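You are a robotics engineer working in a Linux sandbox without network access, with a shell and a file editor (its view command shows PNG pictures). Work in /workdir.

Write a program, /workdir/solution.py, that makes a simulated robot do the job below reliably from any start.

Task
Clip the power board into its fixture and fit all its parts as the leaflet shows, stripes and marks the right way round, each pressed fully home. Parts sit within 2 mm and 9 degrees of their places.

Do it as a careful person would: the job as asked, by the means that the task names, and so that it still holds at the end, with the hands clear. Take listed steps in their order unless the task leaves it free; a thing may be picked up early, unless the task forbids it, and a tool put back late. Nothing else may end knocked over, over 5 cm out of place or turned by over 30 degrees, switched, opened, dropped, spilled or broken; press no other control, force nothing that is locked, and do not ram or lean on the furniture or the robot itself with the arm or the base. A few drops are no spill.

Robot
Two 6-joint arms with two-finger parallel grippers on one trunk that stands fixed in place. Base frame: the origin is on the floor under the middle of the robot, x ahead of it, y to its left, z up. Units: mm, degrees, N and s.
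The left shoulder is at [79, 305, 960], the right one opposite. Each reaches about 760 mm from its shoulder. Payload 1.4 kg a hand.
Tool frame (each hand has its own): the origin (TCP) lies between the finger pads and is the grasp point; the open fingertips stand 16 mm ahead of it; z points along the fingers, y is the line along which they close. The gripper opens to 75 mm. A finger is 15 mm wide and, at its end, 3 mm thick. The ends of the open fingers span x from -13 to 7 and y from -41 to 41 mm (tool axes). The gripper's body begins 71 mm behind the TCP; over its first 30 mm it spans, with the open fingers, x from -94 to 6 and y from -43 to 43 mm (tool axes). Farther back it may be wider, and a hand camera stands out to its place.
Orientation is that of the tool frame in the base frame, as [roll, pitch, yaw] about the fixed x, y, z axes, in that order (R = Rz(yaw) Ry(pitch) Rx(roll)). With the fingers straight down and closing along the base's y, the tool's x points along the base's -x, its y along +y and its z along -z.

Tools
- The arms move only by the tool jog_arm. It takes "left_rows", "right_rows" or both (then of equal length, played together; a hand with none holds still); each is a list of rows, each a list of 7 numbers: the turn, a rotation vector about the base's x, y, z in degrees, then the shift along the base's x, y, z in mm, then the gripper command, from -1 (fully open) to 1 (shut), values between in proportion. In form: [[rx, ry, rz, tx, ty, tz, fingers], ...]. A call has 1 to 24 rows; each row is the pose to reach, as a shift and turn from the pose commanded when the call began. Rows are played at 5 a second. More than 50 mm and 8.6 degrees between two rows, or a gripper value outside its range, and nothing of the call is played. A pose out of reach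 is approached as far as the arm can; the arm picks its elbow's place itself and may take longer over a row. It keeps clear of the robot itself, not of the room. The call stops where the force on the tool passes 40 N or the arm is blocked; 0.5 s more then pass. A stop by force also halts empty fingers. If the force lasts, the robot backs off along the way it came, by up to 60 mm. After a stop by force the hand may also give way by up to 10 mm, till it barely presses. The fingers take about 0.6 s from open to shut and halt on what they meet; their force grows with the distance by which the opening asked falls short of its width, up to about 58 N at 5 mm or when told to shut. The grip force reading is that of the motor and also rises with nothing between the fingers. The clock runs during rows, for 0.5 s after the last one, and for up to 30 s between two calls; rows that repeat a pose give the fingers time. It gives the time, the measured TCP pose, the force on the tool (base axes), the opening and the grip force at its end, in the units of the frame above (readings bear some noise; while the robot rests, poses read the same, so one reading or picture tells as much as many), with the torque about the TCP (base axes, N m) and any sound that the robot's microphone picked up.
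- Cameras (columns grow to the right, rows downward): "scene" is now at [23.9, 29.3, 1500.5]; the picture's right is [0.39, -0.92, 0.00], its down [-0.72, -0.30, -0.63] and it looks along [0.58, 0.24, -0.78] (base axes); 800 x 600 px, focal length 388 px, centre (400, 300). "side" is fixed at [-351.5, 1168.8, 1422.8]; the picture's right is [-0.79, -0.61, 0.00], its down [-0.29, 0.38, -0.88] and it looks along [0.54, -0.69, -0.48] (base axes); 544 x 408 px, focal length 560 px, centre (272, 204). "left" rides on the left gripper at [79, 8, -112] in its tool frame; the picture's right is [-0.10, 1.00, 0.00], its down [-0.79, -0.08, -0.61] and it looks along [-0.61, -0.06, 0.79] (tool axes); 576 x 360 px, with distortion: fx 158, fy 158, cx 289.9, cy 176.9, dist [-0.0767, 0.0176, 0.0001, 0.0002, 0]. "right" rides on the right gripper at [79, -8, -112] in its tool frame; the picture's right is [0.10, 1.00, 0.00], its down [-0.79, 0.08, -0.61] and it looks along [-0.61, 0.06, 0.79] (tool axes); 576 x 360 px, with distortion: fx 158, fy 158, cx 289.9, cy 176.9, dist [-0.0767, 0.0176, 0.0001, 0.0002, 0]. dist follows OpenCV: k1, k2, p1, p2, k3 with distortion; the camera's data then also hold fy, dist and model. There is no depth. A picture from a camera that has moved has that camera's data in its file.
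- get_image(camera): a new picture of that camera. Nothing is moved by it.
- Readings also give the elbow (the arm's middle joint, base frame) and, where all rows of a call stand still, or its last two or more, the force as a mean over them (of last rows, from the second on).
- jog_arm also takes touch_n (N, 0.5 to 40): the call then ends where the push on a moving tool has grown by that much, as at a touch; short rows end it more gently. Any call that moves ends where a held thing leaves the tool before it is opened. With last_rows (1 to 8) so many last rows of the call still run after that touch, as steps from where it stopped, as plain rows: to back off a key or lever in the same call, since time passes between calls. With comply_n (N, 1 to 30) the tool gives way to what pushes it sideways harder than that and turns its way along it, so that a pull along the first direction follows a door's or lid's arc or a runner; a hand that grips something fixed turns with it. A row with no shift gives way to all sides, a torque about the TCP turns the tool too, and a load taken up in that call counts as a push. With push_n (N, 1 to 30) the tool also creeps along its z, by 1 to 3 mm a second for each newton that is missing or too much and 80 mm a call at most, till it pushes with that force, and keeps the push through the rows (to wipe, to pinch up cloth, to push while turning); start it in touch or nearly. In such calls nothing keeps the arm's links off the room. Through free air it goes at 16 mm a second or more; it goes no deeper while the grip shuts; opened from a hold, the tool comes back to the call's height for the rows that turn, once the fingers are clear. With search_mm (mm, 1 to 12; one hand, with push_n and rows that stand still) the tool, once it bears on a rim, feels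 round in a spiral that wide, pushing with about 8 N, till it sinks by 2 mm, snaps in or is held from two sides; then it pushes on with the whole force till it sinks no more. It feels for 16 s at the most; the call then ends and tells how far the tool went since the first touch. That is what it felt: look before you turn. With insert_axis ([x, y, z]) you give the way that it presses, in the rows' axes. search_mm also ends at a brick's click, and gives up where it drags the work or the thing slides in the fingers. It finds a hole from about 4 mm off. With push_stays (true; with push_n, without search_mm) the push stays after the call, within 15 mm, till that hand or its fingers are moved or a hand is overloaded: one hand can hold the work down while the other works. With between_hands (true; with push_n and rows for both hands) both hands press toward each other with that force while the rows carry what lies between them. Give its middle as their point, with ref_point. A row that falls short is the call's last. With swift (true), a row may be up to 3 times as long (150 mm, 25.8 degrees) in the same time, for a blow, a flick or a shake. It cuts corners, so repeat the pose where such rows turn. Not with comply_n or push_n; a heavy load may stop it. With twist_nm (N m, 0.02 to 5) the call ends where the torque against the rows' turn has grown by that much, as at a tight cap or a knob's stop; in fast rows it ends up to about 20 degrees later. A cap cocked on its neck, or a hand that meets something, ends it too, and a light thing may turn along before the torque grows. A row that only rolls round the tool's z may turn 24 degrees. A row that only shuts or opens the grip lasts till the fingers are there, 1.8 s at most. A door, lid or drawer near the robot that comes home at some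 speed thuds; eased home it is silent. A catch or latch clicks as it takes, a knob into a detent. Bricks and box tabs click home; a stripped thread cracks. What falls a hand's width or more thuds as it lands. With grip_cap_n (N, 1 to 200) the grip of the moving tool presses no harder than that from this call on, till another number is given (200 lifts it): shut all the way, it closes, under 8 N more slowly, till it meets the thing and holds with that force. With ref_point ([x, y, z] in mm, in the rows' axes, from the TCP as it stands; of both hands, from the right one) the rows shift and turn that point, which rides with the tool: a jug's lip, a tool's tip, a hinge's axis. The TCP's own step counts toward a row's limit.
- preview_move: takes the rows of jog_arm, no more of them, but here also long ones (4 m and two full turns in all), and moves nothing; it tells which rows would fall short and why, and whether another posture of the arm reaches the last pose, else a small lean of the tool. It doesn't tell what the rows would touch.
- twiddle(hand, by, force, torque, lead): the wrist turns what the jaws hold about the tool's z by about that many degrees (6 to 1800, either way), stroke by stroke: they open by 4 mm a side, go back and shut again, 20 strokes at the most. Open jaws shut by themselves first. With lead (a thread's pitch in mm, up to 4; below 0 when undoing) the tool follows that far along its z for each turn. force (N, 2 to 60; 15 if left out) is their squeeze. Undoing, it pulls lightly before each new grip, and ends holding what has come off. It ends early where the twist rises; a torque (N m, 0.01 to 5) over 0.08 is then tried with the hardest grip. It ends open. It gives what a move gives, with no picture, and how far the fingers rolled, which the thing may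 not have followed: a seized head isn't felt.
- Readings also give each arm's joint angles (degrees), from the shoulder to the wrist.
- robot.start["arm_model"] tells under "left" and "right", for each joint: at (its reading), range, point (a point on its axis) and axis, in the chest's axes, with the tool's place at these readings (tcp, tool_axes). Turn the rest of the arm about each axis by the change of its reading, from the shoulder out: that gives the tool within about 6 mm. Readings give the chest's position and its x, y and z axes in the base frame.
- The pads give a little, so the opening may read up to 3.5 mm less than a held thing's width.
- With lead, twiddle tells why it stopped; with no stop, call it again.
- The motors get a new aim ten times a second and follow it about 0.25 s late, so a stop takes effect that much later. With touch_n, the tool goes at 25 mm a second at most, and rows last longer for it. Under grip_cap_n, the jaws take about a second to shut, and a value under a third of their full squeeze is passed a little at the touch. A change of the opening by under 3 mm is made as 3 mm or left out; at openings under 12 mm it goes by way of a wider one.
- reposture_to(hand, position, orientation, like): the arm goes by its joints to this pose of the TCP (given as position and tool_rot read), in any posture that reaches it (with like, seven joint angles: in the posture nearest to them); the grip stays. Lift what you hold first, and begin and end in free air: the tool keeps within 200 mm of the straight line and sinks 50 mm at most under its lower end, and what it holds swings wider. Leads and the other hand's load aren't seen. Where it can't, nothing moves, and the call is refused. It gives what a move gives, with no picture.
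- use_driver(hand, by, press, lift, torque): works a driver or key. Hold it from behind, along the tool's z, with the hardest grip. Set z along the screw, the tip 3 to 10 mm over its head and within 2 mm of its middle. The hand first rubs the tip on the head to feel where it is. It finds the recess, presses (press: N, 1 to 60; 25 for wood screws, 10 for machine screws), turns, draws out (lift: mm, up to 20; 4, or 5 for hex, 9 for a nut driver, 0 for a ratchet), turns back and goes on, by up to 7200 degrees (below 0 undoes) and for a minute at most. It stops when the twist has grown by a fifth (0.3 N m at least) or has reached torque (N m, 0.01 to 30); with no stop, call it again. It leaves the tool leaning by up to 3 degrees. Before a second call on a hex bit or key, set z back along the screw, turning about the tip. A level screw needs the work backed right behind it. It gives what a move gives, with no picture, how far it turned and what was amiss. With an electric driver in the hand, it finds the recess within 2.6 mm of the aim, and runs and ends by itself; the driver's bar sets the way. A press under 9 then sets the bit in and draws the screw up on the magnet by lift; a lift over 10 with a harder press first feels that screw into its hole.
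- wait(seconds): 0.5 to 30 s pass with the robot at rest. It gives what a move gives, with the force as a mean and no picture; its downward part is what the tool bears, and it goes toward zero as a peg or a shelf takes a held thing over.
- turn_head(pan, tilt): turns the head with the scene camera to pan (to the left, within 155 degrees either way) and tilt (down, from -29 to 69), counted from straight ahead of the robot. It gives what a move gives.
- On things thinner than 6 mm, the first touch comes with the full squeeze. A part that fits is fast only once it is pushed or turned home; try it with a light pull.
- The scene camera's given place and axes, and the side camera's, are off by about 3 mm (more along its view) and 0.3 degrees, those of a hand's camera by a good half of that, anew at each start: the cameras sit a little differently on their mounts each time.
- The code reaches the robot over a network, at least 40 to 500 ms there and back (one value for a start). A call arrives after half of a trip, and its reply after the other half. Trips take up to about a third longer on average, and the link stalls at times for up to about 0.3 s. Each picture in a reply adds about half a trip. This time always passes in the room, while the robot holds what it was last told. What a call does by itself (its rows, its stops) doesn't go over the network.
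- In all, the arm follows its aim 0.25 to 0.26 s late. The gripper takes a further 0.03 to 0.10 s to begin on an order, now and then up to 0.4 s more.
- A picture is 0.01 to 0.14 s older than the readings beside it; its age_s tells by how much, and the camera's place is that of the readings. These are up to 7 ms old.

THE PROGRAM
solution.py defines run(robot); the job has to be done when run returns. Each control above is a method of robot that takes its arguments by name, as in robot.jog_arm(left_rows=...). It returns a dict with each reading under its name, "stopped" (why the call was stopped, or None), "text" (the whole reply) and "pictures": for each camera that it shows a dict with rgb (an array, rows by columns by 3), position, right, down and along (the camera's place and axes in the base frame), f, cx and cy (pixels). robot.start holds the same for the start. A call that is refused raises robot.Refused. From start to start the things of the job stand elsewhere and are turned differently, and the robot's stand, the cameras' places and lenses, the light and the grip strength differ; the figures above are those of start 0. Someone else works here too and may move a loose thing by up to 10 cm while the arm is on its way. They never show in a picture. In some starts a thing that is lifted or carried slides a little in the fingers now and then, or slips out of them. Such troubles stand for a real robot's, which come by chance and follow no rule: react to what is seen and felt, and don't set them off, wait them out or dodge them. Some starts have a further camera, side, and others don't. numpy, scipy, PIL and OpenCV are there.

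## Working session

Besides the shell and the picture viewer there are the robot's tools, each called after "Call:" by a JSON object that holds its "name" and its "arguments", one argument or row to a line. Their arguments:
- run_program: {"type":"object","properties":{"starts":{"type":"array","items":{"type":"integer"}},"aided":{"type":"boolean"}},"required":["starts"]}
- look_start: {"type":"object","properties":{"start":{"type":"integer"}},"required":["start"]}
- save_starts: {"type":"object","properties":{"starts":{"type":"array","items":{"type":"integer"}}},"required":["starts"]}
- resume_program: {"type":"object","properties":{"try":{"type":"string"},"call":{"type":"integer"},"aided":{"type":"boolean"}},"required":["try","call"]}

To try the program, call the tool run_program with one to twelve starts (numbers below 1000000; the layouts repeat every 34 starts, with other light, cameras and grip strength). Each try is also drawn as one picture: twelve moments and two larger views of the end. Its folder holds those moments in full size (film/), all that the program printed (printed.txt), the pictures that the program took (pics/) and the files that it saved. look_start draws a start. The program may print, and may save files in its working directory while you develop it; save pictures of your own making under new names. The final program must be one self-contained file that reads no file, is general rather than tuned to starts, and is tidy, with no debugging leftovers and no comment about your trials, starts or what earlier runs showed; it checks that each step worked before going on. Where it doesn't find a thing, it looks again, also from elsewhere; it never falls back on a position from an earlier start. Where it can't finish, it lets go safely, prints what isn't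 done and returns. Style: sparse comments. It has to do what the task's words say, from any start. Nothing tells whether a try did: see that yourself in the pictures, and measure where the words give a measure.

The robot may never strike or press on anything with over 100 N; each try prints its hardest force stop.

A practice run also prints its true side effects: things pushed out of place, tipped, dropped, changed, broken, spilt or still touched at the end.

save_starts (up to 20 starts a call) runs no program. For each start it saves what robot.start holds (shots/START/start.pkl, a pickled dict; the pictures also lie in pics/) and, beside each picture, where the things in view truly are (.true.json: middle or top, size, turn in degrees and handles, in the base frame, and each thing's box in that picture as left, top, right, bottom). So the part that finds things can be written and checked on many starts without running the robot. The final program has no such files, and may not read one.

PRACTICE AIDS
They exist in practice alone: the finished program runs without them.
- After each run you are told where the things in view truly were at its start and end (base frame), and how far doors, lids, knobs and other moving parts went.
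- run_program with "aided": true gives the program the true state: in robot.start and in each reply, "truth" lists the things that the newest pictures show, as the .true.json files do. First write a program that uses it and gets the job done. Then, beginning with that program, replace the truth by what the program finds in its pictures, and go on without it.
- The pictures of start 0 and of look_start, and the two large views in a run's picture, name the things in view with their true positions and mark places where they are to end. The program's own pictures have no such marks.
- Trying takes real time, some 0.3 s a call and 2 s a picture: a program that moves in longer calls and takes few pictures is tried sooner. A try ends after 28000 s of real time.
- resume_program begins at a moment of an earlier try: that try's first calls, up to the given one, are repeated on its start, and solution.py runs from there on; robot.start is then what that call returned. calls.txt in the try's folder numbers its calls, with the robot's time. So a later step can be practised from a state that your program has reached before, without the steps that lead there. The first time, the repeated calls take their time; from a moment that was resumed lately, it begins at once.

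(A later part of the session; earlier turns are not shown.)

```bash
cd /workdir && cat src/c_vision.py
```

```text
# ---------------------------------------------------------------- seeing: draw a model, compare it with a picture

def blur(img, sigma):
    return cv2.GaussianBlur(img, (0, 0), sigma).reshape(img.shape)


def grow(mask, n):
    return cv2.dilate(mask.astype(np.uint8), cv2.getStructuringElement(cv2.MORPH_ELLIPSE, (2 * n + 1,) * 2)) > 0


def fill_in(img, known, sigma=1.5):
    """Spreads the known pixels of a picture over the rest."""
    w = known.astype(np.float32)[..., None]
    total, weight = 1e-6 * (img * w).sum((0, 1)) / max(w.sum(), 1), 1e-6
    for s, share in ((sigma, 1.0), (3 * sigma, 0.003)):
        total, weight = total + share * blur(img * w, s), weight + share * blur(w, s)
    return np.where(w > 0, img, total / weight).astype(np.float32)


class Lens:
    def __init__(self, data):
        self.f, self.centre = data["f"], np.array([data["cx"], data["cy"]]) - 0.5
        self.dist = list(data.get("dist", [0.0] * 5))
        self.height, self.width = data["rgb"].shape[:2]
        self.softness = 1.0
        grid = np.stack(np.meshgrid(np.arange(-1, self.width + 1), np.arange(-1, self.height + 1)), -1).astype(float)
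        xy = (grid - self.centre) / self.f
        for _ in range(25 if any(self.dist) else 0):
            xy += 0.7 * (grid - self.pixels(xy)) / self.f
        self.slopes = xy.astype(np.float32)

    def pixels(self, xy):
        k1, k2, p1, p2 = self.dist[:4]
        x, y = xy[..., 0], xy[..., 1]
        r2 = x * x + y * y
        scale = 1 + r2 * (k1 + k2 * r2) + 2 * (p1 * y + p2 * x)
        return np.stack([x * scale + p2 * r2, y * scale + p1 * r2], -1) * self.f + self.centre

    def project(self, P):
        return self.pixels(np.clip(P[..., :2] / np.maximum(P[..., 2:], 1.0), -4, 4))

    def rays(self, box, fine=1):
        u0, v0, u1, v1 = box
        xy = self.slopes[v0:v1 + 2, u0:u1 + 2]
        if fine > 1:
            xy = cv2.resize(xy, None, fx=fine, fy=fine, interpolation=cv2.INTER_LINEAR)
        xy = xy[fine:-fine, fine:-fine]
        return np.dstack([xy, np.ones(xy.shape[:2], np.float32)])

    def window(self, T, solid, pad):
        """The pixels that a solid may cover, with its frame T given in the camera's."""
        P = apply(T, solid.corners)
        if P[:, 2].max() < 5:
            return 0, 0, 0, 0
        if solid.half.max() > 15:
            P = (P[:, None, None] + (P[None, :, None] - P[:, None, None]) * np.linspace(0, 0.5, 5)[:, None]).reshape(-1, 3)
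        uv = self.project(P)
        size = (self.width, self.height)
        lo, hi = np.clip(np.floor(uv.min(0)) - pad, 0, size), np.clip(np.ceil(uv.max(0)) + pad + 1, 0, size)
        return int(lo[0]), int(lo[1]), int(hi[0]), int(hi[1])


@dataclass
class Picture:
    lens: Lens
    rgb: np.ndarray
    camera: np.ndarray
    others: list = field(default_factory=list)

    def project(self, P):
        return self.lens.project(apply(inv(self.camera), P))

    def ray(self, u, v):
        at = np.full((1, 1, 2), (u + 1, v + 1), np.float32)
        return self.camera[:3, :3] @ [*cv2.remap(self.lens.slopes, at, None, cv2.INTER_LINEAR, borderMode=cv2.BORDER_REPLICATE)[0, 0], 1]

    def on_level(self, u, v, z):
        d = self.ray(u, v)
        return self.camera[:3, 3] + d * (z - self.camera[2, 3]) / d[2]


def cast(lens, model, T, box, fine=1):
    """Depth, paint and normal for each ray in a window; T is the model's frame in the camera's."""
    eye = inv(T)[:3, 3].astype(np.float32)
    rays = lens.rays(box, fine) @ T[:3, :3].astype(np.float32)
    D = np.ascontiguousarray(np.moveaxis(rays, 2, 0))
    D[np.abs(D) < 1e-6] = 1e-6
    depth = np.full(D.shape[1:], np.inf, np.float32)
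    which = np.zeros(D.shape[1:], np.int16)
    for k, solid in enumerate(model.solids):
        u0, v0, u1, v1 = lens.window(T, solid, 1) if depth.size > 6000 else box
        cut = np.s_[max(v0 - box[1], 0) * fine:max(v1 - box[1], 0) * fine, max(u0 - box[0], 0) * fine:max(u1 - box[0], 0) * fine]
        d, o, half = D[(slice(None),) + cut], (eye - solid.centre).astype(np.float32), solid.half.astype(np.float32)
        enter, leave = np.float32(1), depth[cut]
        for plane in solid.planes.astype(np.float32):
            toward = np.tensordot(plane[:3], d, 1)
            t = -(plane[:3] @ eye + plane[3]) / toward
            enter, leave = np.where(toward < 0, np.maximum(enter, t), enter), np.where(toward > 0, np.minimum(leave, t), leave)
        for a in range(3) if solid.axis is None else (solid.axis,):
            mid, reach = -o[a] / d[a], half[a] / np.abs(d[a])
            enter, leave = np.maximum(enter, mid - reach), np.minimum(leave, mid + reach)
        if solid.axis is not None:
            a, b = (solid.axis + 1) % 3, (solid.axis + 2) % 3
            dd = d[a] * d[a] + d[b] * d[b]
            mid = -(o[a] * d[a] + o[b] * d[b]) / dd
            reach = np.sqrt(np.maximum(half[a] ** 2 * dd - (o[a] * d[b] - o[b] * d[a]) ** 2, 0)) / dd
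            enter, leave = np.maximum(enter, mid - reach), np.minimum(leave, mid + reach)
        hit = enter < leave
        depth[cut][hit], which[cut][hit] = enter[hit], k
    return depth, which, rays, eye


class Drawing:
    """A model as a camera would see it, split into layers of one paint and one direction each."""

    def __init__(self, lens, model, T, box, fine=2):
        depth, which, rays, eye = cast(lens, model, T, box, fine)
        h, w = depth.shape[0] // fine, depth.shape[1] // fine
        v, u = np.nonzero(np.isfinite(depth))
        k, t = which[v, u], depth[v, u]
        P = eye + rays[v, u] * t[:, None]
        centres, halves, axes, paints = (np.array([getattr(s, n) for s in model.solids], float)[k]
                                         for n in ("centre", "half", "axis", "paint"))
        rel = P - centres
        face = np.argmax(np.abs(rel) - halves, 1)
        N = np.eye(3)[face] * np.sign(rel)
        along = np.arange(3) == axes[:, None]
        curved = along.any(1) & (((np.abs(rel) - halves) * along).sum(1) < -0.01)
        N[curved] = (rel / halves * ~along)[curved]
        for n, solid in enumerate(model.solids):
            if len(solid.planes):
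                N[k == n] = solid.planes[np.argmax(P[k == n] @ solid.planes[:, :3].T + solid.planes[:, 3], 1), :3]
        paints = paints.astype(int)
        if model.marks:
            model.marks(P, N, paints)
        cell = (v // fine) * w + u // fine
        cells, groups, shares = np.repeat(cell, 3), (6 * paints[:, None] + 2 * np.arange(3) + (N < 0)).ravel(), (N * N).ravel()
        used = shares > 1e-3
        cells, groups, shares = cells[used], groups[used], shares[used]
        if model.ink is not None:
            top = (paints == PAINT["resist"]) & (N[:, 2] > 0.9)
            col, row = (P[top, 0] + 100) / INK_STEP, (65 - P[top, 1]) / INK_STEP
            ink = model.ink[np.clip(row.astype(int), 0, model.ink.shape[0] - 1), np.clip(col.astype(int), 0, model.ink.shape[1] - 1)]
            cells, groups, shares = np.r_[cells, cell[top]], np.r_[groups, np.full(len(ink), 6 * PAINT["ink"] + 4)], np.r_[shares, ink]
        present = np.bincount(groups, minlength=1) > 0
        self.groups = np.flatnonzero(present)
        n = max(len(self.groups), 1)
        layers = np.bincount(cells * n + (np.cumsum(present) - 1)[groups], shares, h * w * n) / fine ** 2
        self.layers = layers.reshape(h, w, n).astype(np.float32)
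        count = np.bincount(cell, minlength=h * w).reshape(h, w)
        self.cover = (count / fine ** 2).astype(np.float32)
        self.depth = (np.bincount(cell, t, h * w).reshape(h, w) / np.maximum(count, 1)).astype(np.float32)

    def colours(self, up):
        """Expected colour of each layer, lit from above; up is that direction in the model's frame."""
        facing = up[self.groups % 6 // 2] * (1 - 2 * (self.groups % 2))
        return COLOURS[self.groups // 6] * (0.68 + 0.32 * facing)[:, None].astype(np.float32)


def nearest(picture, box):
    """Depth of the other things in a window."""
    u0, v0, u1, v1 = box
    depth = np.full((v1 - v0, u1 - u0), np.inf, np.float32)
    for model, T in picture.others:
        T = inv(picture.camera) @ T
        a0, b0, a1, b1 = picture.lens.window(T, model.box, 1)
        a0, b0, a1, b1 = max(a0, u0), max(b0, v0), min(a1, u1), min(b1, v1)
        if a0 < a1 and b0 < b1:
            cut = np.s_[b0 - v0:b1 - v0, a0 - u0:a1 - u0]
            depth[cut] = np.minimum(depth[cut], cast(picture.lens, model, T, (a0, b0, a1, b1))[0])
    return depth


def band(img, weight, scale, wide):
    """What is left of a picture between a fine and a wide blur, from the pixels that count."""
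    def mean(s):
        return blur(img * weight, s) / (blur(weight, s) + 1e-4)
    return (mean(scale) if scale > 0.3 else img) - mean(wide)


def slope(img, axis):
    return cv2.Sobel(img, -1, 1 - axis, axis, ksize=1, scale=0.5).reshape(img.shape)


class Comparison:
    """A drawing laid over a picture, with its colours adapted to the light."""

    def __init__(self, picture, model, T, scale, fine=2):
        self.lens, self.T = picture.lens, inv(picture.camera) @ T
        self.box = u0, v0, u1, v1 = self.lens.window(self.T, model.box, int(6 + 4 * scale))
        self.count = 0
        if u1 - u0 < 8 or v1 - v0 < 8:
            return
        drawing = Drawing(self.lens, model, self.T, self.box, fine)
        inside = drawing.cover > 0
        if inside.sum() < 10:
            return
        self.seen = seen = picture.rgb[v0:v1, u0:u1].astype(np.float32)
        depth = fill_in(drawing.depth[..., None], inside)[..., 0]
        free = ~grow(nearest(picture, self.box) < np.where(inside, depth, np.inf), 1 + int(scale > 1))
        soft = self.lens.softness
        ground = fill_in(seen, free & ~grow(inside, int(round(1 + soft + 1.5 * scale))), 1.5 + scale)
        layers, cover = blur(drawing.layers, soft), blur(drawing.cover, soft)[..., None]
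        behind = ground * (1 - cover)
        region = free & (cover[..., 0] > 0.02)
        self.visible = (free & inside).sum() / inside.sum()
        if region.sum() < 10:
            return
        A, b, usual = layers[region], (seen - behind)[region], drawing.colours(T[2, :3])
        guess = A @ usual
        usual *= np.clip((guess * b).sum() / (guess * guess).sum(), 0.5, 1.7)
        tie = (25 / LEEWAY[drawing.groups // 6]) ** 2 + (0.02 + 0.7 * scale ** 2) * (A * A).sum(0)
        self.tints = np.linalg.solve(A.T @ A + np.diag(tie), A.T @ b + tie[:, None] * usual).astype(np.float32)
        self.drawn = behind + layers @ self.tints
        self.expected = behind + layers @ usual
        self.free, self.region, self.ground, self.groups = free, region, ground, drawing.groups

        weight, wide = free.astype(np.float32)[..., None], 2.2 + 2 * scale
        self.target, source = band(seen, weight, scale, wide), band(self.drawn, weight, scale, wide)
        own = layers @ self.tints
        gx, gy = (band(slope(own, k) - ground * slope(cover, k), weight, scale, wide) for k in (0, 1))
        strength = (gx * gx + gy * gy).sum(2)
        use = grow(inside, int(2 + scale)) & ~grow(~free, 1)
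        use[:2], use[-2:], use[:, :2], use[:, -2:] = False, False, False, False
        self.use = use
        if scale > 1.5:
            use = use & (np.add(*np.indices(use.shape)) % 2 == 0) & (np.arange(u1 - u0) % int(scale) == 0)
        if use.sum() > 3000:
            use = use & (strength > np.partition(strength[use], -3000)[-3000])
        v, u = np.nonzero(use)
        self.count = len(u)
        self.points = apply(inv(self.T), self.lens.rays(self.box)[v, u] * depth[v, u, None])
        self.source, self.slope = source[v, u], np.stack([gx[v, u], gy[v, u]], -1)
        self.whole = source

    def sample(self, T):
        uv = (self.lens.project(apply(T, self.points)) - self.box[:2]).astype(np.float32)
        return cv2.remap(self.target, uv[None, :, 0], uv[None, :, 1], cv2.INTER_CUBIC, borderMode=cv2.BORDER_REPLICATE)[0]

    def refine(self, prior, information, rounds=5):
        """Moves the model to fit; prior is its expected frame in the camera's."""
        T = self.T
        base = self.lens.project(apply(T, self.points))
        steps = np.r_[[0.05] * 3, [0.001] * 3]
        flow = np.stack([self.lens.project(apply(T @ twist(d), self.points)) - base for d in np.diag(steps)], -1) / steps
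        J = np.einsum("ncu,nup->ncp", self.slope, flow)
        contrast = (self.slope ** 2).sum((1, 2))
        level = 0.5 * np.percentile(contrast, 80) + 4
        for _ in range(rounds):
            r = self.sample(T) - self.source
            miss = (r * r).sum(1)
            w = 1 / (contrast + level) / (1 + miss / (2.5 * np.median(miss) + 0.3 * contrast + 10))
            w *= min(1.0, 600 / len(w)) ** 0.5 / 0.6
            Jw = (J * w[:, None, None]).reshape(-1, 6)
            H = Jw.T @ J.reshape(-1, 6)
            step = -np.linalg.solve(H + information, Jw.T @ r.ravel() + information @ untwist(inv(prior) @ T))
            T = T @ twist(step)
        seen = self.sample(T)
        self.match = (seen * self.source).sum() / math.sqrt((seen * seen).sum() * (self.source ** 2).sum() + 1e-6)
        seen, source = squash(seen[None]), squash(self.source[None])
        self.gain = (2 * seen * source - source * source).sum()
        return T, H


@dataclass
class Estimate:
    T: np.ndarray
    cov: np.ndarray
    match: float = 0.0
    last: Comparison = None


def fit(picture, model, T, cov, scales=(1.5, 0.7, 0, 0), start=None):
    """The pose of a model that best explains a picture, given a pose T that is known with covariance cov."""
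    information, prior = np.linalg.inv(cov), inv(picture.camera) @ T
    result = Estimate(T if start is None else start, cov)
    for scale in scales:
        comparison = Comparison(picture, model, result.T, scale, 1 if scale > 1 else 2)
        if comparison.count < 12:
            return Estimate(T, cov)
        found, H = comparison.refine(prior, information)
        result = Estimate(picture.camera @ found, np.linalg.inv(H + information), comparison.match, comparison)
    return result


def squash(img):
    return img / np.sqrt((img * img).sum(2, keepdims=True) + 150)


class Search:
    """Tries many poses of a thing around one place in a picture."""

    def __init__(self, picture, place, size, reach):
        self.picture, self.lens = picture, picture.lens
        centre = apply(inv(picture.camera), place)
        self.box = u0, v0, u1, v1 = self.lens.window(pose(None, centre), Solid("black", *[size + reach] * 2, size / 3), 6)
        self.usable = min(u1 - u0, v1 - v0) > 16
        if not self.usable:
            return
        per_mm = self.lens.f / centre[2]
        self.scale = np.clip(0.05 * size * per_mm, 0.4, 4)
        self.reach = int(reach * per_mm) + 1
        seen = picture.rgb[v0:v1, u0:u1].astype(np.float32)
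        free = ~grow(nearest(picture, self.box) < centre[2] + size / 2, 1)
        self.ground = np.median(seen[free] if free.any() else seen.reshape(-1, 3), 0)
        free = free.astype(np.float32)[..., None]
        self.wide = 2.2 + 2 * self.scale
        pad = ((self.reach + 200,) * 2,) * 2
        self.target = np.pad(squash(band(seen, free, self.scale, self.wide)) * free, pad + ((0, 0),))
        self.free = np.pad(free[..., 0], pad)

    def score(self, model, T):
        """How much of the picture the model explains near T, and the pose shifted along the level to where it does."""
        C = inv(self.picture.camera) @ T
        box = u0, v0, u1, v1 = self.lens.window(C, model.box, int(self.wide))
        a, b = u0 - self.box[0] + 200, v0 - self.box[1] + 200
        cut = np.s_[b:b + v1 - v0 + 2 * self.reach, a:a + u1 - u0 + 2 * self.reach]
        if min(u1 - u0, v1 - v0) < 6 or min(a, b) < 0 or self.free[cut].shape != (v1 - v0 + 2 * self.reach, u1 - u0 + 2 * self.reach):
            return -1e9, T
        drawing = Drawing(self.lens, model, C, box, 1)
        if not len(drawing.groups):
            return -1e9, T
        drawn = drawing.layers @ drawing.colours(T[2, :3]) - drawing.cover[..., None] * self.ground
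        template = squash(blur(drawn, math.hypot(self.scale, self.lens.softness)) - blur(drawn, self.wide)).astype(np.float32)
        template *= grow(drawing.cover > 0, 2)[..., None]
        gain = 2 * cv2.matchTemplate(self.target[cut], template, cv2.TM_CCORR)
        gain -= 0.8 * cv2.matchTemplate(self.free[cut], (template * template).sum(2), cv2.TM_CCORR)
        _, best, _, (du, dv) = cv2.minMaxLoc(gain)
        middle = apply(T, model.middle)
        uv = self.picture.project(middle) + (du - self.reach, dv - self.reach)
        return best, shifted(T, self.picture.on_level(*uv, middle[2]) - middle)

    def best(self, model, poses, keep):
        """The best poses that differ from each other."""
        found = []
        for gain, T in sorted((self.score(model, T) for T in poses) if self.usable else [], key=lambda g: -g[0]):
            if gain > 0 and len(found) < keep and all(angle(T, other) > 35 for _, other in found):
                found.append((gain, T))
        return found


def lying(rests, place, level, step=20):
    """Poses of a thing at rest on a level."""
    return [pose(rz(yaw), [*place[:2], level]) @ rest for rest in rests for yaw in rad(np.arange(0, 360, step))]
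```

```bash
cd /workdir && cat src/d_robot.py src/e_grasps.py
```

```text
# ---------------------------------------------------------------- the robot and what it knows

class Trouble(Exception):
    """A step did not go as it should."""


class Belief:
    """The joint uncertainty of the arms' errors and the things' poses."""

    def __init__(self):
        self.cov, self.spans = np.zeros((0, 0)), {}

    def reset(self, owner, cov):
        if owner not in self.spans:
            self.spans[owner] = slice(len(self.cov), len(self.cov) + len(cov))
            self.cov = np.pad(self.cov, (0, len(cov)))
        span = self.spans[owner]
        self.cov[span], self.cov[:, span] = 0, 0
        self.cov[span, span] = cov

    def blur(self, owner, cov, first=0, keep=1.0):
        span = slice(self.spans[owner].start + first, self.spans[owner].start + first + len(cov))
        self.cov[span] *= keep
        self.cov[:, span] *= keep
        self.cov[span, span] += cov

    def effect(self, owner, J, first=0):
        H, start = np.zeros((6, len(self.cov))), self.spans[owner].start + first
        H[:, start:start + J.shape[1]] = J
        return H

    def update(self, H, before, after, change):
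        K = self.cov @ H.T @ np.linalg.inv(before)
        self.cov -= K @ (before - after) @ K.T
        self.cov = (self.cov + self.cov.T) / 2
        for owner, span in self.spans.items():
            owner.correct(K[span] @ change)


class Thing:
    """Something to be moved; its pose T is given in the tool frame while an arm holds it."""

    def __init__(self, belief, name, kind, T, cov):
        self.belief, self.name, self.kind, self.model = belief, name, kind, kind.model
        self.width, self.looks = 0, []
        self.put(T, cov)

    def put(self, T, cov, holder=None):
        self.T, self.holder = T, holder
        self.belief.reset(self, cov)

    def correct(self, change):
        self.T = self.T @ twist(change)

    @property
    def world(self):
        return self.holder.tool @ self.T if self.holder else self.T

    @property
    def middle(self):
        return apply(self.world, self.model.middle)

    @property
    def grasp(self):
        return Grasps(inv(self.T)[None], np.array([self.width]), np.zeros(1))

    def effect(self):
        H = self.belief.effect(self, np.eye(6))
        return H + adjoint(inv(self.T)) @ self.holder.effect() if self.holder else H


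TIP = np.array([0.0, 0.0, 12.0])
MIDDLE = pose(None, (450, 0, 760))
WOBBLE = spread(0.8, 0.25, pose(None, (-20, 0, -60)))


class Arm:
    """One arm. Its errors are those of its stand, its joints' zeros, the posture at hand and its camera's seat."""

    def __init__(self, rig, hand):
        self.rig, self.hand, self.belief = rig, hand, rig.belief
        self.errors, self.droop, self.lag = np.zeros(24), rad([0, -0.1, -0.12, 0, 0, 0]), np.zeros(6)
        self.order, self.q, self.opening, self.strain = None, None, 75.0, np.zeros(6)
        self.belief.reset(self, block_diag(spread(15, 1), np.diag(rad([2.0] * 6) ** 2), WOBBLE, spread(2.5, 0.25)))

    def read(self, reply, anew):
        self.reading = pose(Rotation.from_euler("xyz", reply[self.hand + "_tool_rot"], degrees=True).as_matrix(),
                            reply[self.hand + "_position"])
        self.force, self.gap = np.array(reply[self.hand + "_force"]), reply[self.hand + "_finger_gap"]
        q = inverse(self.hand, self.reading)
        if self.q is not None:
            moved = np.abs(q - self.q)
            keep = math.exp(-deg(moved.sum()) / 90)
            self.errors[12:18] *= keep
            self.belief.blur(self, (1 - keep ** 2) * WOBBLE, 12, keep)
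            pull = np.tanh((inverse(self.hand, self.order) - self.droop - self.strain / STIFFNESS - q) / (0.4 * FRICTION))
            self.lag = np.where(moved > rad(0.6), pull, np.clip(self.lag + (q - self.q) / BACKLASH, -1, 1))
        if anew:
            self.order = self.reading
        self.q, self.bent = q, sag(self.hand, q) - BACKLASH * self.lag - GIVE * self.strain

    def correct(self, change):
        self.errors += change

    @property
    def stand(self):
        return MIDDLE @ twist(self.errors[:6]) @ inv(MIDDLE)

    def poses(self, q):
        """Where the tool truly is at these readings."""
        return self.stand @ forward(self.hand, q + self.errors[6:12] + self.bent) @ twist(self.errors[12:18])

    def joints(self, T):
        """The readings at which the tool is truly at these poses."""
        q = inverse(self.hand, inv(self.stand) @ T @ inv(twist(self.errors[12:18]))) - self.errors[6:12]
        return q - (sag(self.hand, q) if q.ndim == 1 else self.bent)

    @property
    def tool(self):
        return self.poses(self.q)

    @property
    def tip(self):
        return apply(self.tool, TIP)

    @property
    def seat(self):
        return mount(self.hand) @ twist(self.errors[18:])

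    def effect(self):
        """How the errors move the tool, in its own frame."""
        frames = links(self.hand, self.q + self.errors[6:12])
        ways, points = axes(self.hand, frames)
        back = inv(frames[-1])
        by_joints = adjoint(back) @ np.vstack([np.cross(points, ways).T, ways.T])
        return self.belief.effect(self, np.hstack([adjoint(back @ MIDDLE), by_joints, np.eye(6)]))

    def play(self, orders, **options):
        """Runs through poses of the robot's own reckoning; tells whether nothing held it up."""
        for k in range(0, len(orders), 24):
            part = orders[k:k + 24]
            rows = [[*deg(rotvec(T[:3, :3] @ self.order[:3, :3].T)).tolist(), *(T[:3, 3] - self.order[:3, 3]).tolist(),
                     float(np.clip(1 - self.opening / 37.5, -1, 1))] for T in part]
            reply = self.rig.robot.jog_arm(**{self.hand + "_rows": rows}, **options)
            short = "out of reach" in reply["text"]
            if reply["stopped"] or short:
                self.strain = np.zeros(6)
                self.rig.take(reply, self)
                if short:
                    self.reset()
                return False
            self.order = part[-1]
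            self.rig.take(reply)
        return True

    def follow(self, path, push=0.0, at=None, **options):
        """Runs through joint angles, leading each joint by its friction, and comes to bear down on a point."""
        most, last, orders = FRICTION + BACKLASH, self.q - BACKLASH * self.lag - GIVE * self.strain, []
        give, before = GIVE + 1 / STIFFNESS, self.strain
        lead = np.clip(inverse(self.hand, self.order) - last - self.droop - give * before, -most, most)
        ways, points = axes(self.hand, links(self.hand, self.q + self.errors[6:12]))
        lever = apply(inv(self.stand), self.tip if at is None else at) - points
        self.strain = np.cross(ways, lever) @ (-push / 1000 * self.stand[2, :3])
        for q, strain in zip(path, np.linspace(before, self.strain, len(path) + 1)[1:]):
            share = np.minimum(np.abs(q - last) / rad(0.08), 1)
            lead, last = lead + share * (most * np.sign(q - last) - lead), q
            orders.append(forward(self.hand, np.clip(q + lead + self.droop + give * strain, *(LIMITS + (0.005, -0.005)).T)))
        return self.play(fill(self.order, orders), **options)

    def glide(self, *goals, step=15, **options):
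        """Moves the tool along straight lines."""
        return self.follow([self.joints(T) for T in fill(self.tool, goals, step, step / 3)], **options)

    def settle(self, goal, within=1.0, step=8):
        """Glides to a pose, and makes up for what friction leaves short."""
        for _ in range(4):
            if not self.glide(goal, step=step):
                raise Trouble(f"the {self.hand} hand was stopped")
            if norm(self.tip - apply(goal, TIP)) < within:
                break

    def bear(self, push, at=None):
        """Goes over to a downward force where the tool stands."""
        return self.follow([self.joints(self.tool)] * int(2 + max(push, 2 * norm(self.strain)) / 4), push, at)

    def reset(self):
        """Makes the robot's order known again, in free air."""
        turn = Rotation.from_matrix(self.reading[:3, :3]).as_euler("xyz", degrees=True)
        self.order = self.reading
        self.rig.take(self.rig.robot.reposture_to(hand=self.hand, position=self.order[:3, 3].tolist(), orientation=turn.tolist(),
                                                  like=self.rig.reply[self.hand + "_joint angles"]))

    def grip(self, opening, **options):
        self.opening = opening
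        self.play([self.order], **options)


def fill(start, goals, step=49, turn=8.4):
    """Poses along straight lines through the goals, in steps of limited size."""
    poses = []
    for goal in goals:
        d, v = goal[:3, 3] - start[:3, 3], Rotation.from_matrix(goal[:3, :3] @ start[:3, :3].T).as_rotvec()
        n = math.ceil(max(norm(d) / step, deg(norm(v)) / turn, 1))
        poses += [pose(rotation(v * k / n) @ start[:3, :3], start[:3, 3] + d * k / n) for k in range(1, n + 1)]
        start = goal
    return poses


class Rig:
    """The robot's controls and cameras."""

    def __init__(self, robot):
        self.robot, self.belief = robot, Belief()
        self.arms = {hand: Arm(self, hand) for hand in SIDE}
        self.lenses = {name: Lens(robot.start["pictures"][name]) for name in ("scene", *SIDE)}
        for arm in self.arms.values():
            arm.read(robot.start, True)

    def take(self, reply, stopped=None):
        self.reply = reply
        for arm in self.arms.values():
            arm.read(reply, arm is stopped)

    def picture(self, name):
        data = self.robot.get_image(camera=name)["pictures"][name]
        R = Rotation.from_matrix(np.stack([data["right"], data["down"], data["along"]], 1)).as_matrix()
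        return Picture(self.lenses[name], data["rgb"], pose(R, data["position"]))


# ---------------------------------------------------------------- room and grasps

def clearance(poses, balls, obstacles, most=30.0):
    """How far balls that ride on each of some poses stay from the obstacles, up to a most."""
    P = apply(poses, balls[:, :3]).reshape(-1, 3).astype(np.float32)
    radii = np.tile(balls[:, 3], len(poses))
    gaps = np.full(len(P), most)
    for model, T in obstacles:
        Q = apply(inv(T), P)
        close = np.flatnonzero((np.abs(Q - model.box.centre) - model.box.half).max(1) - radii < gaps)
        if len(close):
            gaps[close] = np.minimum(gaps[close], model.distance(Q[close]) - radii[close])
    return gaps.reshape(len(poses), -1).min(1) if len(poses) else gaps


def height(poses, balls):
    return (poses[:, 2, :3] @ balls[:, :3].T - balls[:, 3]).min(1) + poses[:, 2, 3] - TABLE


def apart(hand, q, other):
    """Room between the arms' links, at joint angles of one and of the other."""
    gaps = norm(limbs(hand, q)[..., None, :] - limbs(OTHER[hand], other)[..., None, :, :], axis=-1) - 85
    gaps[..., -2:, -2:] = np.inf
    return gaps.min((-1, -2))


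def rim(model, T):
    """Small balls on the edges of a thing."""
    P = np.concatenate([model.hull[::len(model.hull) // 24 + 1], model.box.corners * 0.5 + model.middle * 0.5])
    if model.box.half.max() > 50:
        P = np.concatenate([P, [(x, y, -0.8) for x in np.linspace(-100, 100, 11) for y in np.linspace(-65, 65, 8)]])
    return np.c_[apply(T, P), np.zeros(len(P))]


@dataclass
class Grasps:
    """Tool poses in a part's frame, the part's width there, and what each costs."""
    T: np.ndarray
    width: np.ndarray
    cost: np.ndarray

    def __getitem__(self, which):
        return Grasps(self.T[which], self.width[which], self.cost[which])

    def __len__(self):
        return len(self.T)

    def plus(self, cost):
        """These grasps with a further cost, the cheapest first, without the impossible ones."""
        total = self.cost + cost
        return Grasps(self.T, self.width, total)[np.argsort(total)[:np.isfinite(total).sum()]]

    def sample(self, n):
        return self[draw(self.cost, n)]

    @staticmethod
    def join(sets):
        return Grasps(*(np.concatenate([getattr(s, name) for s in sets]) for name in ("T", "width", "cost")))


CHANCE = np.random.default_rng(0)


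def draw(costs, n):
    """Which n to look into: mostly cheap ones."""
    return np.argsort(costs - 0.3 * CHANCE.gumbel(size=len(costs)))[:n]


def tight(gap, least):
    return np.where(gap > least, (2.2 / np.maximum(gap - least + 1.5, 1)) ** 2, np.inf)


def together(hand, givers, takers):
    """The cost of both grippers being on a part, for each pair of grasps."""
    rel = inv(givers.T)[:, None] @ takers.T
    gaps = np.where(rel[..., 2, 2] < 0.6, 8.0, -1.0)
    for a, b in itertools.product(np.unique(givers.width), np.unique(takers.width)):
        for own, other, count in ((a, b + 10, 16), (a + 6, b, 16), (a, b + 10, None), (a + 6, b, None)):
            which = (gaps > 1) & (givers.width == a)[:, None] & (takers.width == b)
            room = clearance(rel[which], bulk(OTHER[hand], other)[:count], [(gripper(hand, own), np.eye(4))], 8.0)
            gaps[which] = np.minimum(gaps[which], room)
    return tight(gaps, 1)


def weakness(kind, pinch, T):
    """From 0 for a full grip to over 1 for one that can't be trusted."""
    face = Solid("black", pinch.x, pinch.y, pinch.z)
    u, v = (pinch.axis + 1) % 3, (pinch.axis + 2) % 3
    steps = np.linspace(-0.92, 0.92, 12)
    spots = np.tile(face.centre, (144, 1))
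    spots[:, [u, v]] += np.array(list(itertools.product(steps, steps))) * face.half[[u, v]]
    x, _, z = np.moveaxis(apply(inv(T), spots), -1, 0)
    touch = (z < 16) & (z > -4) & (x < EDGE) & (x > FINGER[0][1] + 0.9 * (z - 16))
    count = touch.sum(1) + 1e-6
    centre = touch @ spots / count[:, None]
    reach = np.sqrt(np.maximum(touch @ (spots * spots).sum(1) / count - (centre * centre).sum(1), 1e-6))
    narrow = min(face.half[u], face.half[v])
    area = count / 36 * face.half[u] * face.half[v] * max(3.5 / narrow, 1)
    off = norm((centre - kind.model.middle)[:, [k for k in (u, v) if k != 2]], axis=1) * (kind is not BOARD)
    return (2.0 / reach) ** 2 + (35 / area) ** 2 + (off / 9) ** 2


@lru_cache(None)
def grasps(kind, rough=False):
    """Ways to hold a part; the rough ones, end to end, only serve to move it on the table."""
    sets, box = [], kind.model.box
    ends = Pinch(2 if kind.axis is None else kind.axis, *zip(box.centre - box.half, box.centre + box.half))
    for pinch in [ends] if rough else kind.pinches:
        face = Solid("black", pinch.x, pinch.y, pinch.z)
        a, u, v = pinch.axis, (pinch.axis + 1) % 3, (pinch.axis + 2) % 3
        n = 12000 if kind.axis is None else 60000
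        turn, flip = CHANCE.uniform(0, 2 * math.pi, n), CHANCE.choice((-1, 1), n)
        y, z = flip[:, None] * np.eye(3)[a], np.outer(np.cos(turn), np.eye(3)[u]) + np.outer(np.sin(turn), np.eye(3)[v])
        x = np.cross(y, z)
        tip = face.centre + CHANCE.uniform(-1, 1, (n, 3)) * np.maximum(face.half, 7) * (np.arange(3) != a)
        T, width = pose(np.stack([x, y, z], -1), tip - 16 * z - 0.75 * x), round(2 * face.half[a])
        cost = np.concatenate([weakness(kind, pinch, some) for some in np.array_split(T, n // 3000)])
        found = Grasps(T, np.full(n, width), cost + rough)[(cost < 1.3) & (((tip - face.centre) * z).sum(1) < 9)]
        found = found[np.concatenate([clearance(some, bulk("left", width), [(kind.model, np.eye(4))], 1.0) > -1.2
                                      for some in np.array_split(found.T, n // 3000)])]
        if kind.axis is not None:
            found.T = pose(about(kind.axis, CHANCE.uniform(0, math.pi, len(found)))) @ found.T
        sets.append(found)
    return Grasps.join(sets)
```

```bash
cd /workdir && cat src/f_cell.py src/g_plan.py
```

```text
# ---------------------------------------------------------------- the bench: looking and moving about

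class View:
    """A picture from a hand's camera, good until something moves."""

    def __init__(self, bench, arm):
        self.bench, self.arm, self.shot = bench, arm, bench.rig.picture(arm.hand)

    def picture(self, thing=None):
        return Picture(self.shot.lens, self.shot.rgb, self.arm.tool @ self.arm.seat, self.bench.in_the_way(thing, self.arm))

    def expect(self, thing, T):
        """How the errors shift a thing against the camera, and how unsure that makes its place in the picture."""
        arm, belief = self.arm, self.bench.belief
        camera = adjoint(inv(arm.seat)) @ arm.effect() + belief.effect(arm, np.eye(6), 18)
        H = thing.effect() - adjoint(inv(T) @ arm.tool @ arm.seat) @ camera
        middle = thing.model.middle
        sight = apply(inv(T) @ arm.tool @ arm.seat, (0, 0, 0)) - middle
        size = thing.model.box.half.max()
        noise = spread(0.15, 0.08 + 8 / size, pose(None, middle))
        noise[:3, :3] += np.outer(sight, sight) * (0.3 / size) ** 2
        return H, H @ belief.cov @ H.T + noise

    def measure(self, thing, start=None):
        picture, T = self.picture(thing), thing.world
        H, cov = self.expect(thing, T)
        corners, root = thing.model.box.corners, np.linalg.cholesky(cov)
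        moves = np.array([picture.project(apply(T @ twist(d), corners)) - picture.project(apply(T, corners)) for d in root.T])
        doubt = np.median(np.sqrt((moves ** 2).sum((0, 2))))
        if doubt > 6 and start is None and thing.model.box.half.max() > 50:
            search = Search(picture, thing.middle, 170, 60)
            start = next((found for _, found in search.best(thing.model, [T @ pose(rz(a)) for a in (-0.1, 0, 0.1)], 1)), T)
        scales = [s for s in (4, 2.5, 1.5, 0.8) if s < doubt and s < 0.12 * thing.model.box.half.max()] + [0, 0]
        return fit(picture, thing.model, T, cov, scales, start)

    def accept(self, thing, found):
        H, cov = self.expect(thing, thing.world)
        self.bench.belief.update(H, cov, found.cov, untwist(inv(thing.world) @ found.T))

    def observe(self, thing, least=0.5):
        found = self.measure(thing)
        if found.match >= least:
            self.accept(thing, found)
        self.bench.note(self, thing, found)
        return found.match >= least


def parking(hand):
    s = SIDE[hand]
    return inverse(hand, pose(aim(75 * s, 10), (150, 610 * s, 1000)))


class Bench:
    """The arms among the things on the table."""

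    def __init__(self, robot):
        self.rig = Rig(robot)
        self.arms, self.belief = self.rig.arms, self.rig.belief
        self.fixture, self.board, self.parts, self.furniture, self.clips = None, None, [], [], {}

    def note(self, view, thing, found):
        pass

    def held(self, arm):
        return next((thing for thing in [self.board] + self.parts if thing and thing.holder is arm), None)

    def loose(self, *skip):
        return [(thing.model, thing.world) for thing in [self.board] + self.parts if thing and thing not in skip]

    def clip_poses(self):
        return [(CLIP, self.fixture.T @ pose(rz(turn), (*pivot, 0))) for pivot, turn in self.clips.items()]

    def hands(self, *skip):
        return [(gripper(arm.hand, round(arm.gap)), arm.tool) for arm in self.arms.values() if arm not in skip]

    def in_the_way(self, thing, arm):
        """What may hide a thing from an arm's camera."""
        hands = self.hands(arm) + [(gripper(arm.hand, round(arm.gap), False), arm.tool)]
        if thing is self.fixture:
            return hands + self.loose()
        return hands + self.loose(thing, self.board) + (self.clip_poses() if thing is self.board else [])

    def obstacles(self, *skip):
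        bolted = [(FIXTURE, self.fixture.T)] + self.clip_poses() if self.fixture else []
        return [(PLINTH, np.eye(4))] + self.furniture + bolted + self.loose(*skip)

    def room(self, arm, poses, alone=False):
        """Clearance of a hand and its load at some poses; alone, the other arm doesn't count."""
        load, balls, other = self.held(arm), bulk(arm.hand, round(max(arm.gap, arm.opening))), self.arms[OTHER[arm.hand]]
        if load:
            balls = np.r_[balls, rim(load.model, load.T)]
        obstacles = self.obstacles(load) + ([] if alone else self.hands(arm))
        room = np.minimum(clearance(poses, balls, obstacles, 40.0), height(poses, balls))
        return room if alone else np.minimum(room, apart(arm.hand, arm.joints(poses), other.q))

    def route(self, arm, goal):
        """Rows that lead to some joint angles over everything, slower where there is little room."""
        start, end, best = arm.tool, arm.poses(goal), None
        for rise, fall in ((0, 0), (40, 0), (0, 40), (40, 40), (90, 90), (150, 150)):
            stops = [arm.q] + [arm.joints(shifted(T, h * UP)) for T, h in ((start, rise), (end, fall)) if h] + [goal]
            stops = np.clip(stops, *LIMITS.T)
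            path = np.concatenate([stops[:1]] + [np.linspace(a, b, int(deg(np.abs(b - a).max()) / 2) + 5)[1:] for a, b in zip(stops, stops[1:])])
            poses = arm.poses(path)
            room, P = self.room(arm, poses), poses[:, :3, 3]
            need = np.minimum(np.minimum(room[0] + 0.3 * norm(P - P[0], axis=1), room[-1] + 0.3 * norm(P - P[-1], axis=1)) - 2, 25)
            if best is None or (room - need).min() > best[0]:
                best = (room - need).min(), path, poses, room
            if best[0] >= 0:
                break
        if best[0] < -3:
            return None
        _, path, poses, room = best
        pace = np.clip(1.2 * room[1:], 10, 42)
        rows = np.r_[0, np.cumsum(np.maximum(norm(np.diff(poses[:, :3, 3], axis=0), axis=1), 6 * angle(poses[1:], poses[:-1])) / pace + 1e-6)]
        at = np.linspace(0, rows[-1], math.ceil(rows[-1]) + 1)[1:]
        return np.stack([np.interp(at, rows, q) for q in path.T], 1)

    def travel(self, arm, goal, opening=None):
        """Takes a hand to a pose, or to joint angles; the other arm makes way if it has to."""
        goal, other = goal if goal.ndim == 1 else arm.joints(goal), self.arms[OTHER[arm.hand]]
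        arm.opening = arm.opening if opening is None else opening
        for last in (False, True):
            path = self.route(arm, goal)
            if path is not None and arm.follow([*path, goal]):
                moved = np.abs(path[-1] - path[max(len(path) - 3, 0)]) > rad(1)
                arm.droop = np.clip(arm.droop + 0.15 * moved * (goal + BACKLASH * arm.lag - arm.q), -0.008, 0.008)
                return
            if last or self.held(other) or np.abs(goal - parking(arm.hand)).max() < 0.01:
                break
            self.park(other)
        raise Trouble(f"the {arm.hand} arm has no clear way")

    def park(self, arm):
        if np.abs(arm.q - parking(arm.hand)).max() > 0.1:
            self.travel(arm, parking(arm.hand))

    def make_way(self, arm, place):
        """Parks the other arm if it is near a place."""
        other = self.arms[OTHER[arm.hand]]
        if norm((np.r_[limbs(other.hand, other.q), [other.tip]] - place)[:, :2], axis=1).min() < 190:
            self.park(other)

    def viewpoints(self, arm, place, distances, yaws, leans, rolls=(0,), offs=(12,), asides=(0,)):
        """Reachable tool poses from which the camera sees a place, clear of its own fingers."""
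        radial = deg(math.atan2(place[1] - 300 * SIDE[arm.hand], place[0] - 60))
        distance, yaw, lean, roll, off, aside = (g.ravel() for g in np.meshgrid(distances, np.add(yaws, radial), leans, rolls, offs, asides))
        R, sight = aim(yaw, lean, roll), distance[:, None] * (ry(rad(-off)) @ rx(rad(aside)) @ UP)
        poses = pose(R, place - (R @ (mount(arm.hand)[:3, 3] + sight)[..., None])[..., 0])
        return poses[(slack(arm.joints(poses)) > 6) & (height(poses, bulk(arm.hand, 75)) > 25)]

    def vantages(self, arm, thing, others=()):
        """Poses for a good look at a thing that adds to the looks from some other cameras, and what each costs."""
        place, T, size = thing.middle, thing.world, max(norm(thing.model.box.half) / 50, 1)
        poses = self.viewpoints(arm, place, np.array((120, 160, 210, 270)) * size ** 0.5, range(-90, 91, 30), range(-10, 56, 13),
                                offs=(0, 20), asides=(-35, 0, 35))
        cameras = apply(poses, arm.seat[:3, 3])
        far = norm(place - cameras, axis=1)
        sight = (place - cameras) / far[:, None]
        cost = far / 110 / size + 0.3 * np.abs(arm.joints(poses) - arm.q).max(1) + np.maximum(sight[:, 2] + 0.5, 0) * 3
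        cost += 0.6 * np.maximum(sight @ T[:3, 2] + 0.4, 0) + sum(2 * (sight @ unit(place - other)) ** 2 for other in others)
        spots = apply(T, thing.model.middle + CORNERS * thing.model.box.half * 0.6)
        lines = spots[:, None] + (cameras[:, None, None] - spots[:, None]) * np.geomspace(0.06, 0.9, 9)[:, None]
        blockers = self.loose(thing, self.board) + self.furniture + (self.hands(arm) if thing.holder else [])
        hidden = clearance(pose(None, lines.reshape(-1, 3)), np.array([(0, 0, 0, 1.0)]), blockers, 1.0) < 0
        cost += 3 * hidden.reshape(lines.shape[:3]).any(2).mean(1)
        return poses[np.argsort(cost)], np.sort(cost)

    def face(self, arm, thing, others=()):
        """Takes a hand's camera to a good look at a thing; tells whether there is one."""
        poses, busy = self.vantages(arm, thing, others)[0][:150], thing.holder is not None
        for T in poses[self.room(arm, poses, not busy) > 24][:12] if len(poses) else []:
            if not busy or self.route(arm, arm.joints(T)) is not None:
                self.travel(arm, T)
                return True
        return False

    def seat_camera(self, arm):
        """Finds how the camera sits, and how sharp it is, from its view of the open fingers."""
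        view, cov = View(self, arm), self.belief.cov[self.belief.spans[arm], self.belief.spans[arm]][18:, 18:]
        shot, model = view.shot, fingers(round(arm.gap))
        picture = Picture(shot.lens, shot.rgb, arm.seat, [(Model([Solid("black", (-100, 30), 80, (-90, -38))]), np.eye(4))])
        J = -adjoint(arm.seat)
        cov = J @ cov @ J.T + spread(0.1, 0.03)
        found = fit(picture, model, np.eye(4), cov, (2, 1, 0, 0))
        if found.match > 0.6:
            self.belief.update(self.belief.effect(arm, J, 18), cov, found.cov, untwist(found.T))
            self.focus(Picture(shot.lens, shot.rgb, picture.camera, picture.others), model, found.T)
        return found.match > 0.6

    @staticmethod
    def focus(picture, model, T):
        def match(softness):
            picture.lens.softness = softness
            return fit(picture, model, T, spread(0.2, 0.05), (0,)).match
        picture.lens.softness = max((0.45, 0.6, 0.75, 0.9, 1.1, 1.35), key=match)

    def calibrate(self, arm):
        """Learns an arm's errors by looking at the fixture from several sides."""
        place = self.fixture.T[:3, 3]
        poses = self.viewpoints(arm, place, (240, 330), range(-75, 76, 25), (-10, 10, 30, 50), (-20, 0, 20))
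        joints = arm.joints(poses[(poses[:, 2, 3] > TABLE + 120) & (self.room(arm, poses, True) > 25)])
        picks = [int(np.argmin(norm(joints - joints.mean(0), axis=1)))]
        while len(picks) < min(7, len(joints)):
            picks.append(int(np.argmax(norm(joints[:, None] - joints[picks], axis=2).min(1))))
        seated, seen, first = False, 0, picks[0]
        while picks:
            pick = first if first in picks else min(picks, key=lambda k: np.abs(joints[k] - arm.q).max())
            picks.remove(pick)
            self.travel(arm, joints[pick], 75)
            seated = seated or self.seat_camera(arm)
            seen += View(self, arm).observe(self.fixture, 0.45)
            if seen < 3:
                self.belief.blur(arm, spread(2.0, 0.2))
        if seen < 4:
            raise Trouble(f"the {arm.hand} camera can't make out the fixture")


# ---------------------------------------------------------------- choosing grasps

HANDING = 1.0
TURNS = Rotation.random(1500, random_state=0).as_matrix()


def back(T, distance):
    return T @ pose(None, (0, 0, -distance))


class Planner(Bench):
    def reach(self, arm, part, G, places, spare):
        """What it costs to have each grasp on a part at the best of some places, and which place that is."""
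        cost, where = np.full(len(G), np.inf), np.zeros(len(G), int)
        down = np.einsum("pk,gkc->pgc", places[:, 2, :3], G.T[:, :3, 1:3])
        p, g = np.nonzero((np.abs(down[..., 0]) < 0.45) & (down[..., 1] < -0.3))
        p, g = np.array([p, g])[:, draw(G.cost[g], 20000)]
        W = places[p] @ G.T[g]
        free = np.minimum(slack(arm.joints(W)), slack(arm.joints(shifted(W, 25 * UP))) + 2)
        own = np.where(free > 1, 2.5 / np.maximum(free, 1), np.inf) + 3 * down[p, g, 0] ** 2
        for width in np.unique(G.width):
            balls = bulk(arm.hand, width + spare)
            which = np.flatnonzero(G.width[g] == width)
            own[which] += 0.3 * tight(height(W[which], balls), 0.3)
            order = which[draw(own[which] + G.cost[g[which]], len(which))]
            own[order[800:]], which = np.inf, order[:800][np.isfinite(own[order[:800]])]
            own[which] += tight(clearance(W[which], balls, self.obstacles(part), 8.0), 0.7)
        order = np.argsort(-own)
        cost[g[order]], where[g[order]] = own[order], p[order]
        return cost, where

    def fitting(self, arm, part, goal, G):
        return self.reach(arm, part, G, goal @ part.kind.alike, 6)

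    def onward(self, arm, part, goal, G, depth):
        """The grasps that lead to a goal with no more than so many hand-overs, with the cost of the rest."""
        direct = G.plus(self.fitting(arm, part, goal, G)[0])
        if not depth or not len(G):
            return direct
        takers = self.onward(self.arms[OTHER[arm.hand]], part, goal, grasps(part.kind), depth - 1).sample(110)
        some = G.sample(110)
        handed = some.plus(HANDING + (together(arm.hand, some, takers) + takers.cost).min(1, initial=np.inf))
        return Grasps.join([direct, handed]).plus(0)

    def picks(self, arm, part):
        G = grasps(part.kind)
        return G.plus(self.reach(arm, part, G, part.T[None], 13)[0])

    def rough_picks(self, arm, part):
        """Grasps that need not be square to a part: the fingers turn it as they shut."""
        sets = []
        for turn in (-28, -14, 0, 14, 28):
            twisted = pose(None, part.middle) @ pose(rz(rad(turn))) @ pose(None, -part.middle) @ part.T
            for G in (grasps(part.kind), grasps(part.kind, True)):
                G = G.plus(self.reach(arm, part, G, twisted[None], 13 + abs(turn) // 3)[0] + abs(turn) / 20)[:40]
                sets.append(Grasps(inv(part.T) @ twisted @ G.T, G.width, G.cost))
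        return Grasps.join(sets).plus(0)

    def first_grasp(self, part, goal):
        """The cost, the hand and the grasp with which a part is best taken up on its way to a goal."""
        picks, best = {arm: self.picks(arm, part) for arm in self.arms.values()}, (np.inf, None, None)
        for depth, enough in enumerate((2.0, 3.5, 0) if part is not self.board else (0,)):
            for arm, G in picks.items():
                G = self.onward(arm, part, goal, G, depth)
                if len(G) and G.cost[0] < best[0]:
                    best = G.cost[0], arm, G[:1]
            if best[0] < enough:
                break
        return best

    def next_grasp(self, part, goal):
        """How the other hand is to take a part over: the cost, its grasp, and the giver's pose."""
        giver, mine, best = part.holder, part.grasp, (np.inf, None, None)
        taker, G = self.arms[OTHER[giver.hand]], grasps(part.kind)
        for depth in (0, 1):
            some = G.sample(2000) if depth else self.onward(taker, part, goal, G, 0)
            some = some.plus(HANDING + together(giver.hand, mine, some)[0])
            some = self.onward(taker, part, goal, some, 1) if depth else some
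            for k in np.r_[0, draw(some.cost, 10)][:len(some)]:
                meeting = self.meeting(part, some[[k]]) if some.cost[k] < best[0] else None
                if meeting is not None:
                    best = some.cost[k], some[[k]], meeting
                    break
            if best[0] < 4:
                break
        return best

    def meeting(self, part, grasp):
        """A pose for the hand that holds a part, at which the other one can get a grasp on it."""
        giver, taker = part.holder, self.arms[OTHER[part.holder.hand]]
        spots = np.array(list(itertools.product((300, 370, 440), (-110, 0, 110), (TABLE + 100, TABLE + 150))))
        places = pose(TURNS, spots[:, None]).reshape(-1, 4, 4) @ pose(None, -part.model.middle)
        A, B = places @ inv(part.T), places @ grasp.T[0]
        free = np.minimum(slack(giver.joints(A)), slack(taker.joints(B)))
        over = np.abs(apply(inv(self.fixture.T), places[:, :3, 3])[:, :2]) < (130, 95)
        cost = 15 / np.maximum(free, 1e-3) + A[:, 2, 2] + B[:, 2, 2] + places[:, 2, 3] / 250 + 0.3 * over.all(1)
        best = np.argsort(cost)[:min(150, (free > 8).sum())]
        A, B = A[best], B[best]
        ok = apart(giver.hand, giver.joints(A), taker.joints(B)) > 15
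        for arm, T, gap in ((giver, A, part.grasp.width[0]), (taker, B, grasp.width[0] + 16)):
            for poses in (T, back(T, 55)):
                balls = bulk(arm.hand, gap)
                ok &= (slack(arm.joints(poses)) > 5) & (height(poses, balls) > 28)
                ok &= clearance(poses, balls, self.obstacles(part)) > 26
        return A[ok][0] if ok.any() else None
```

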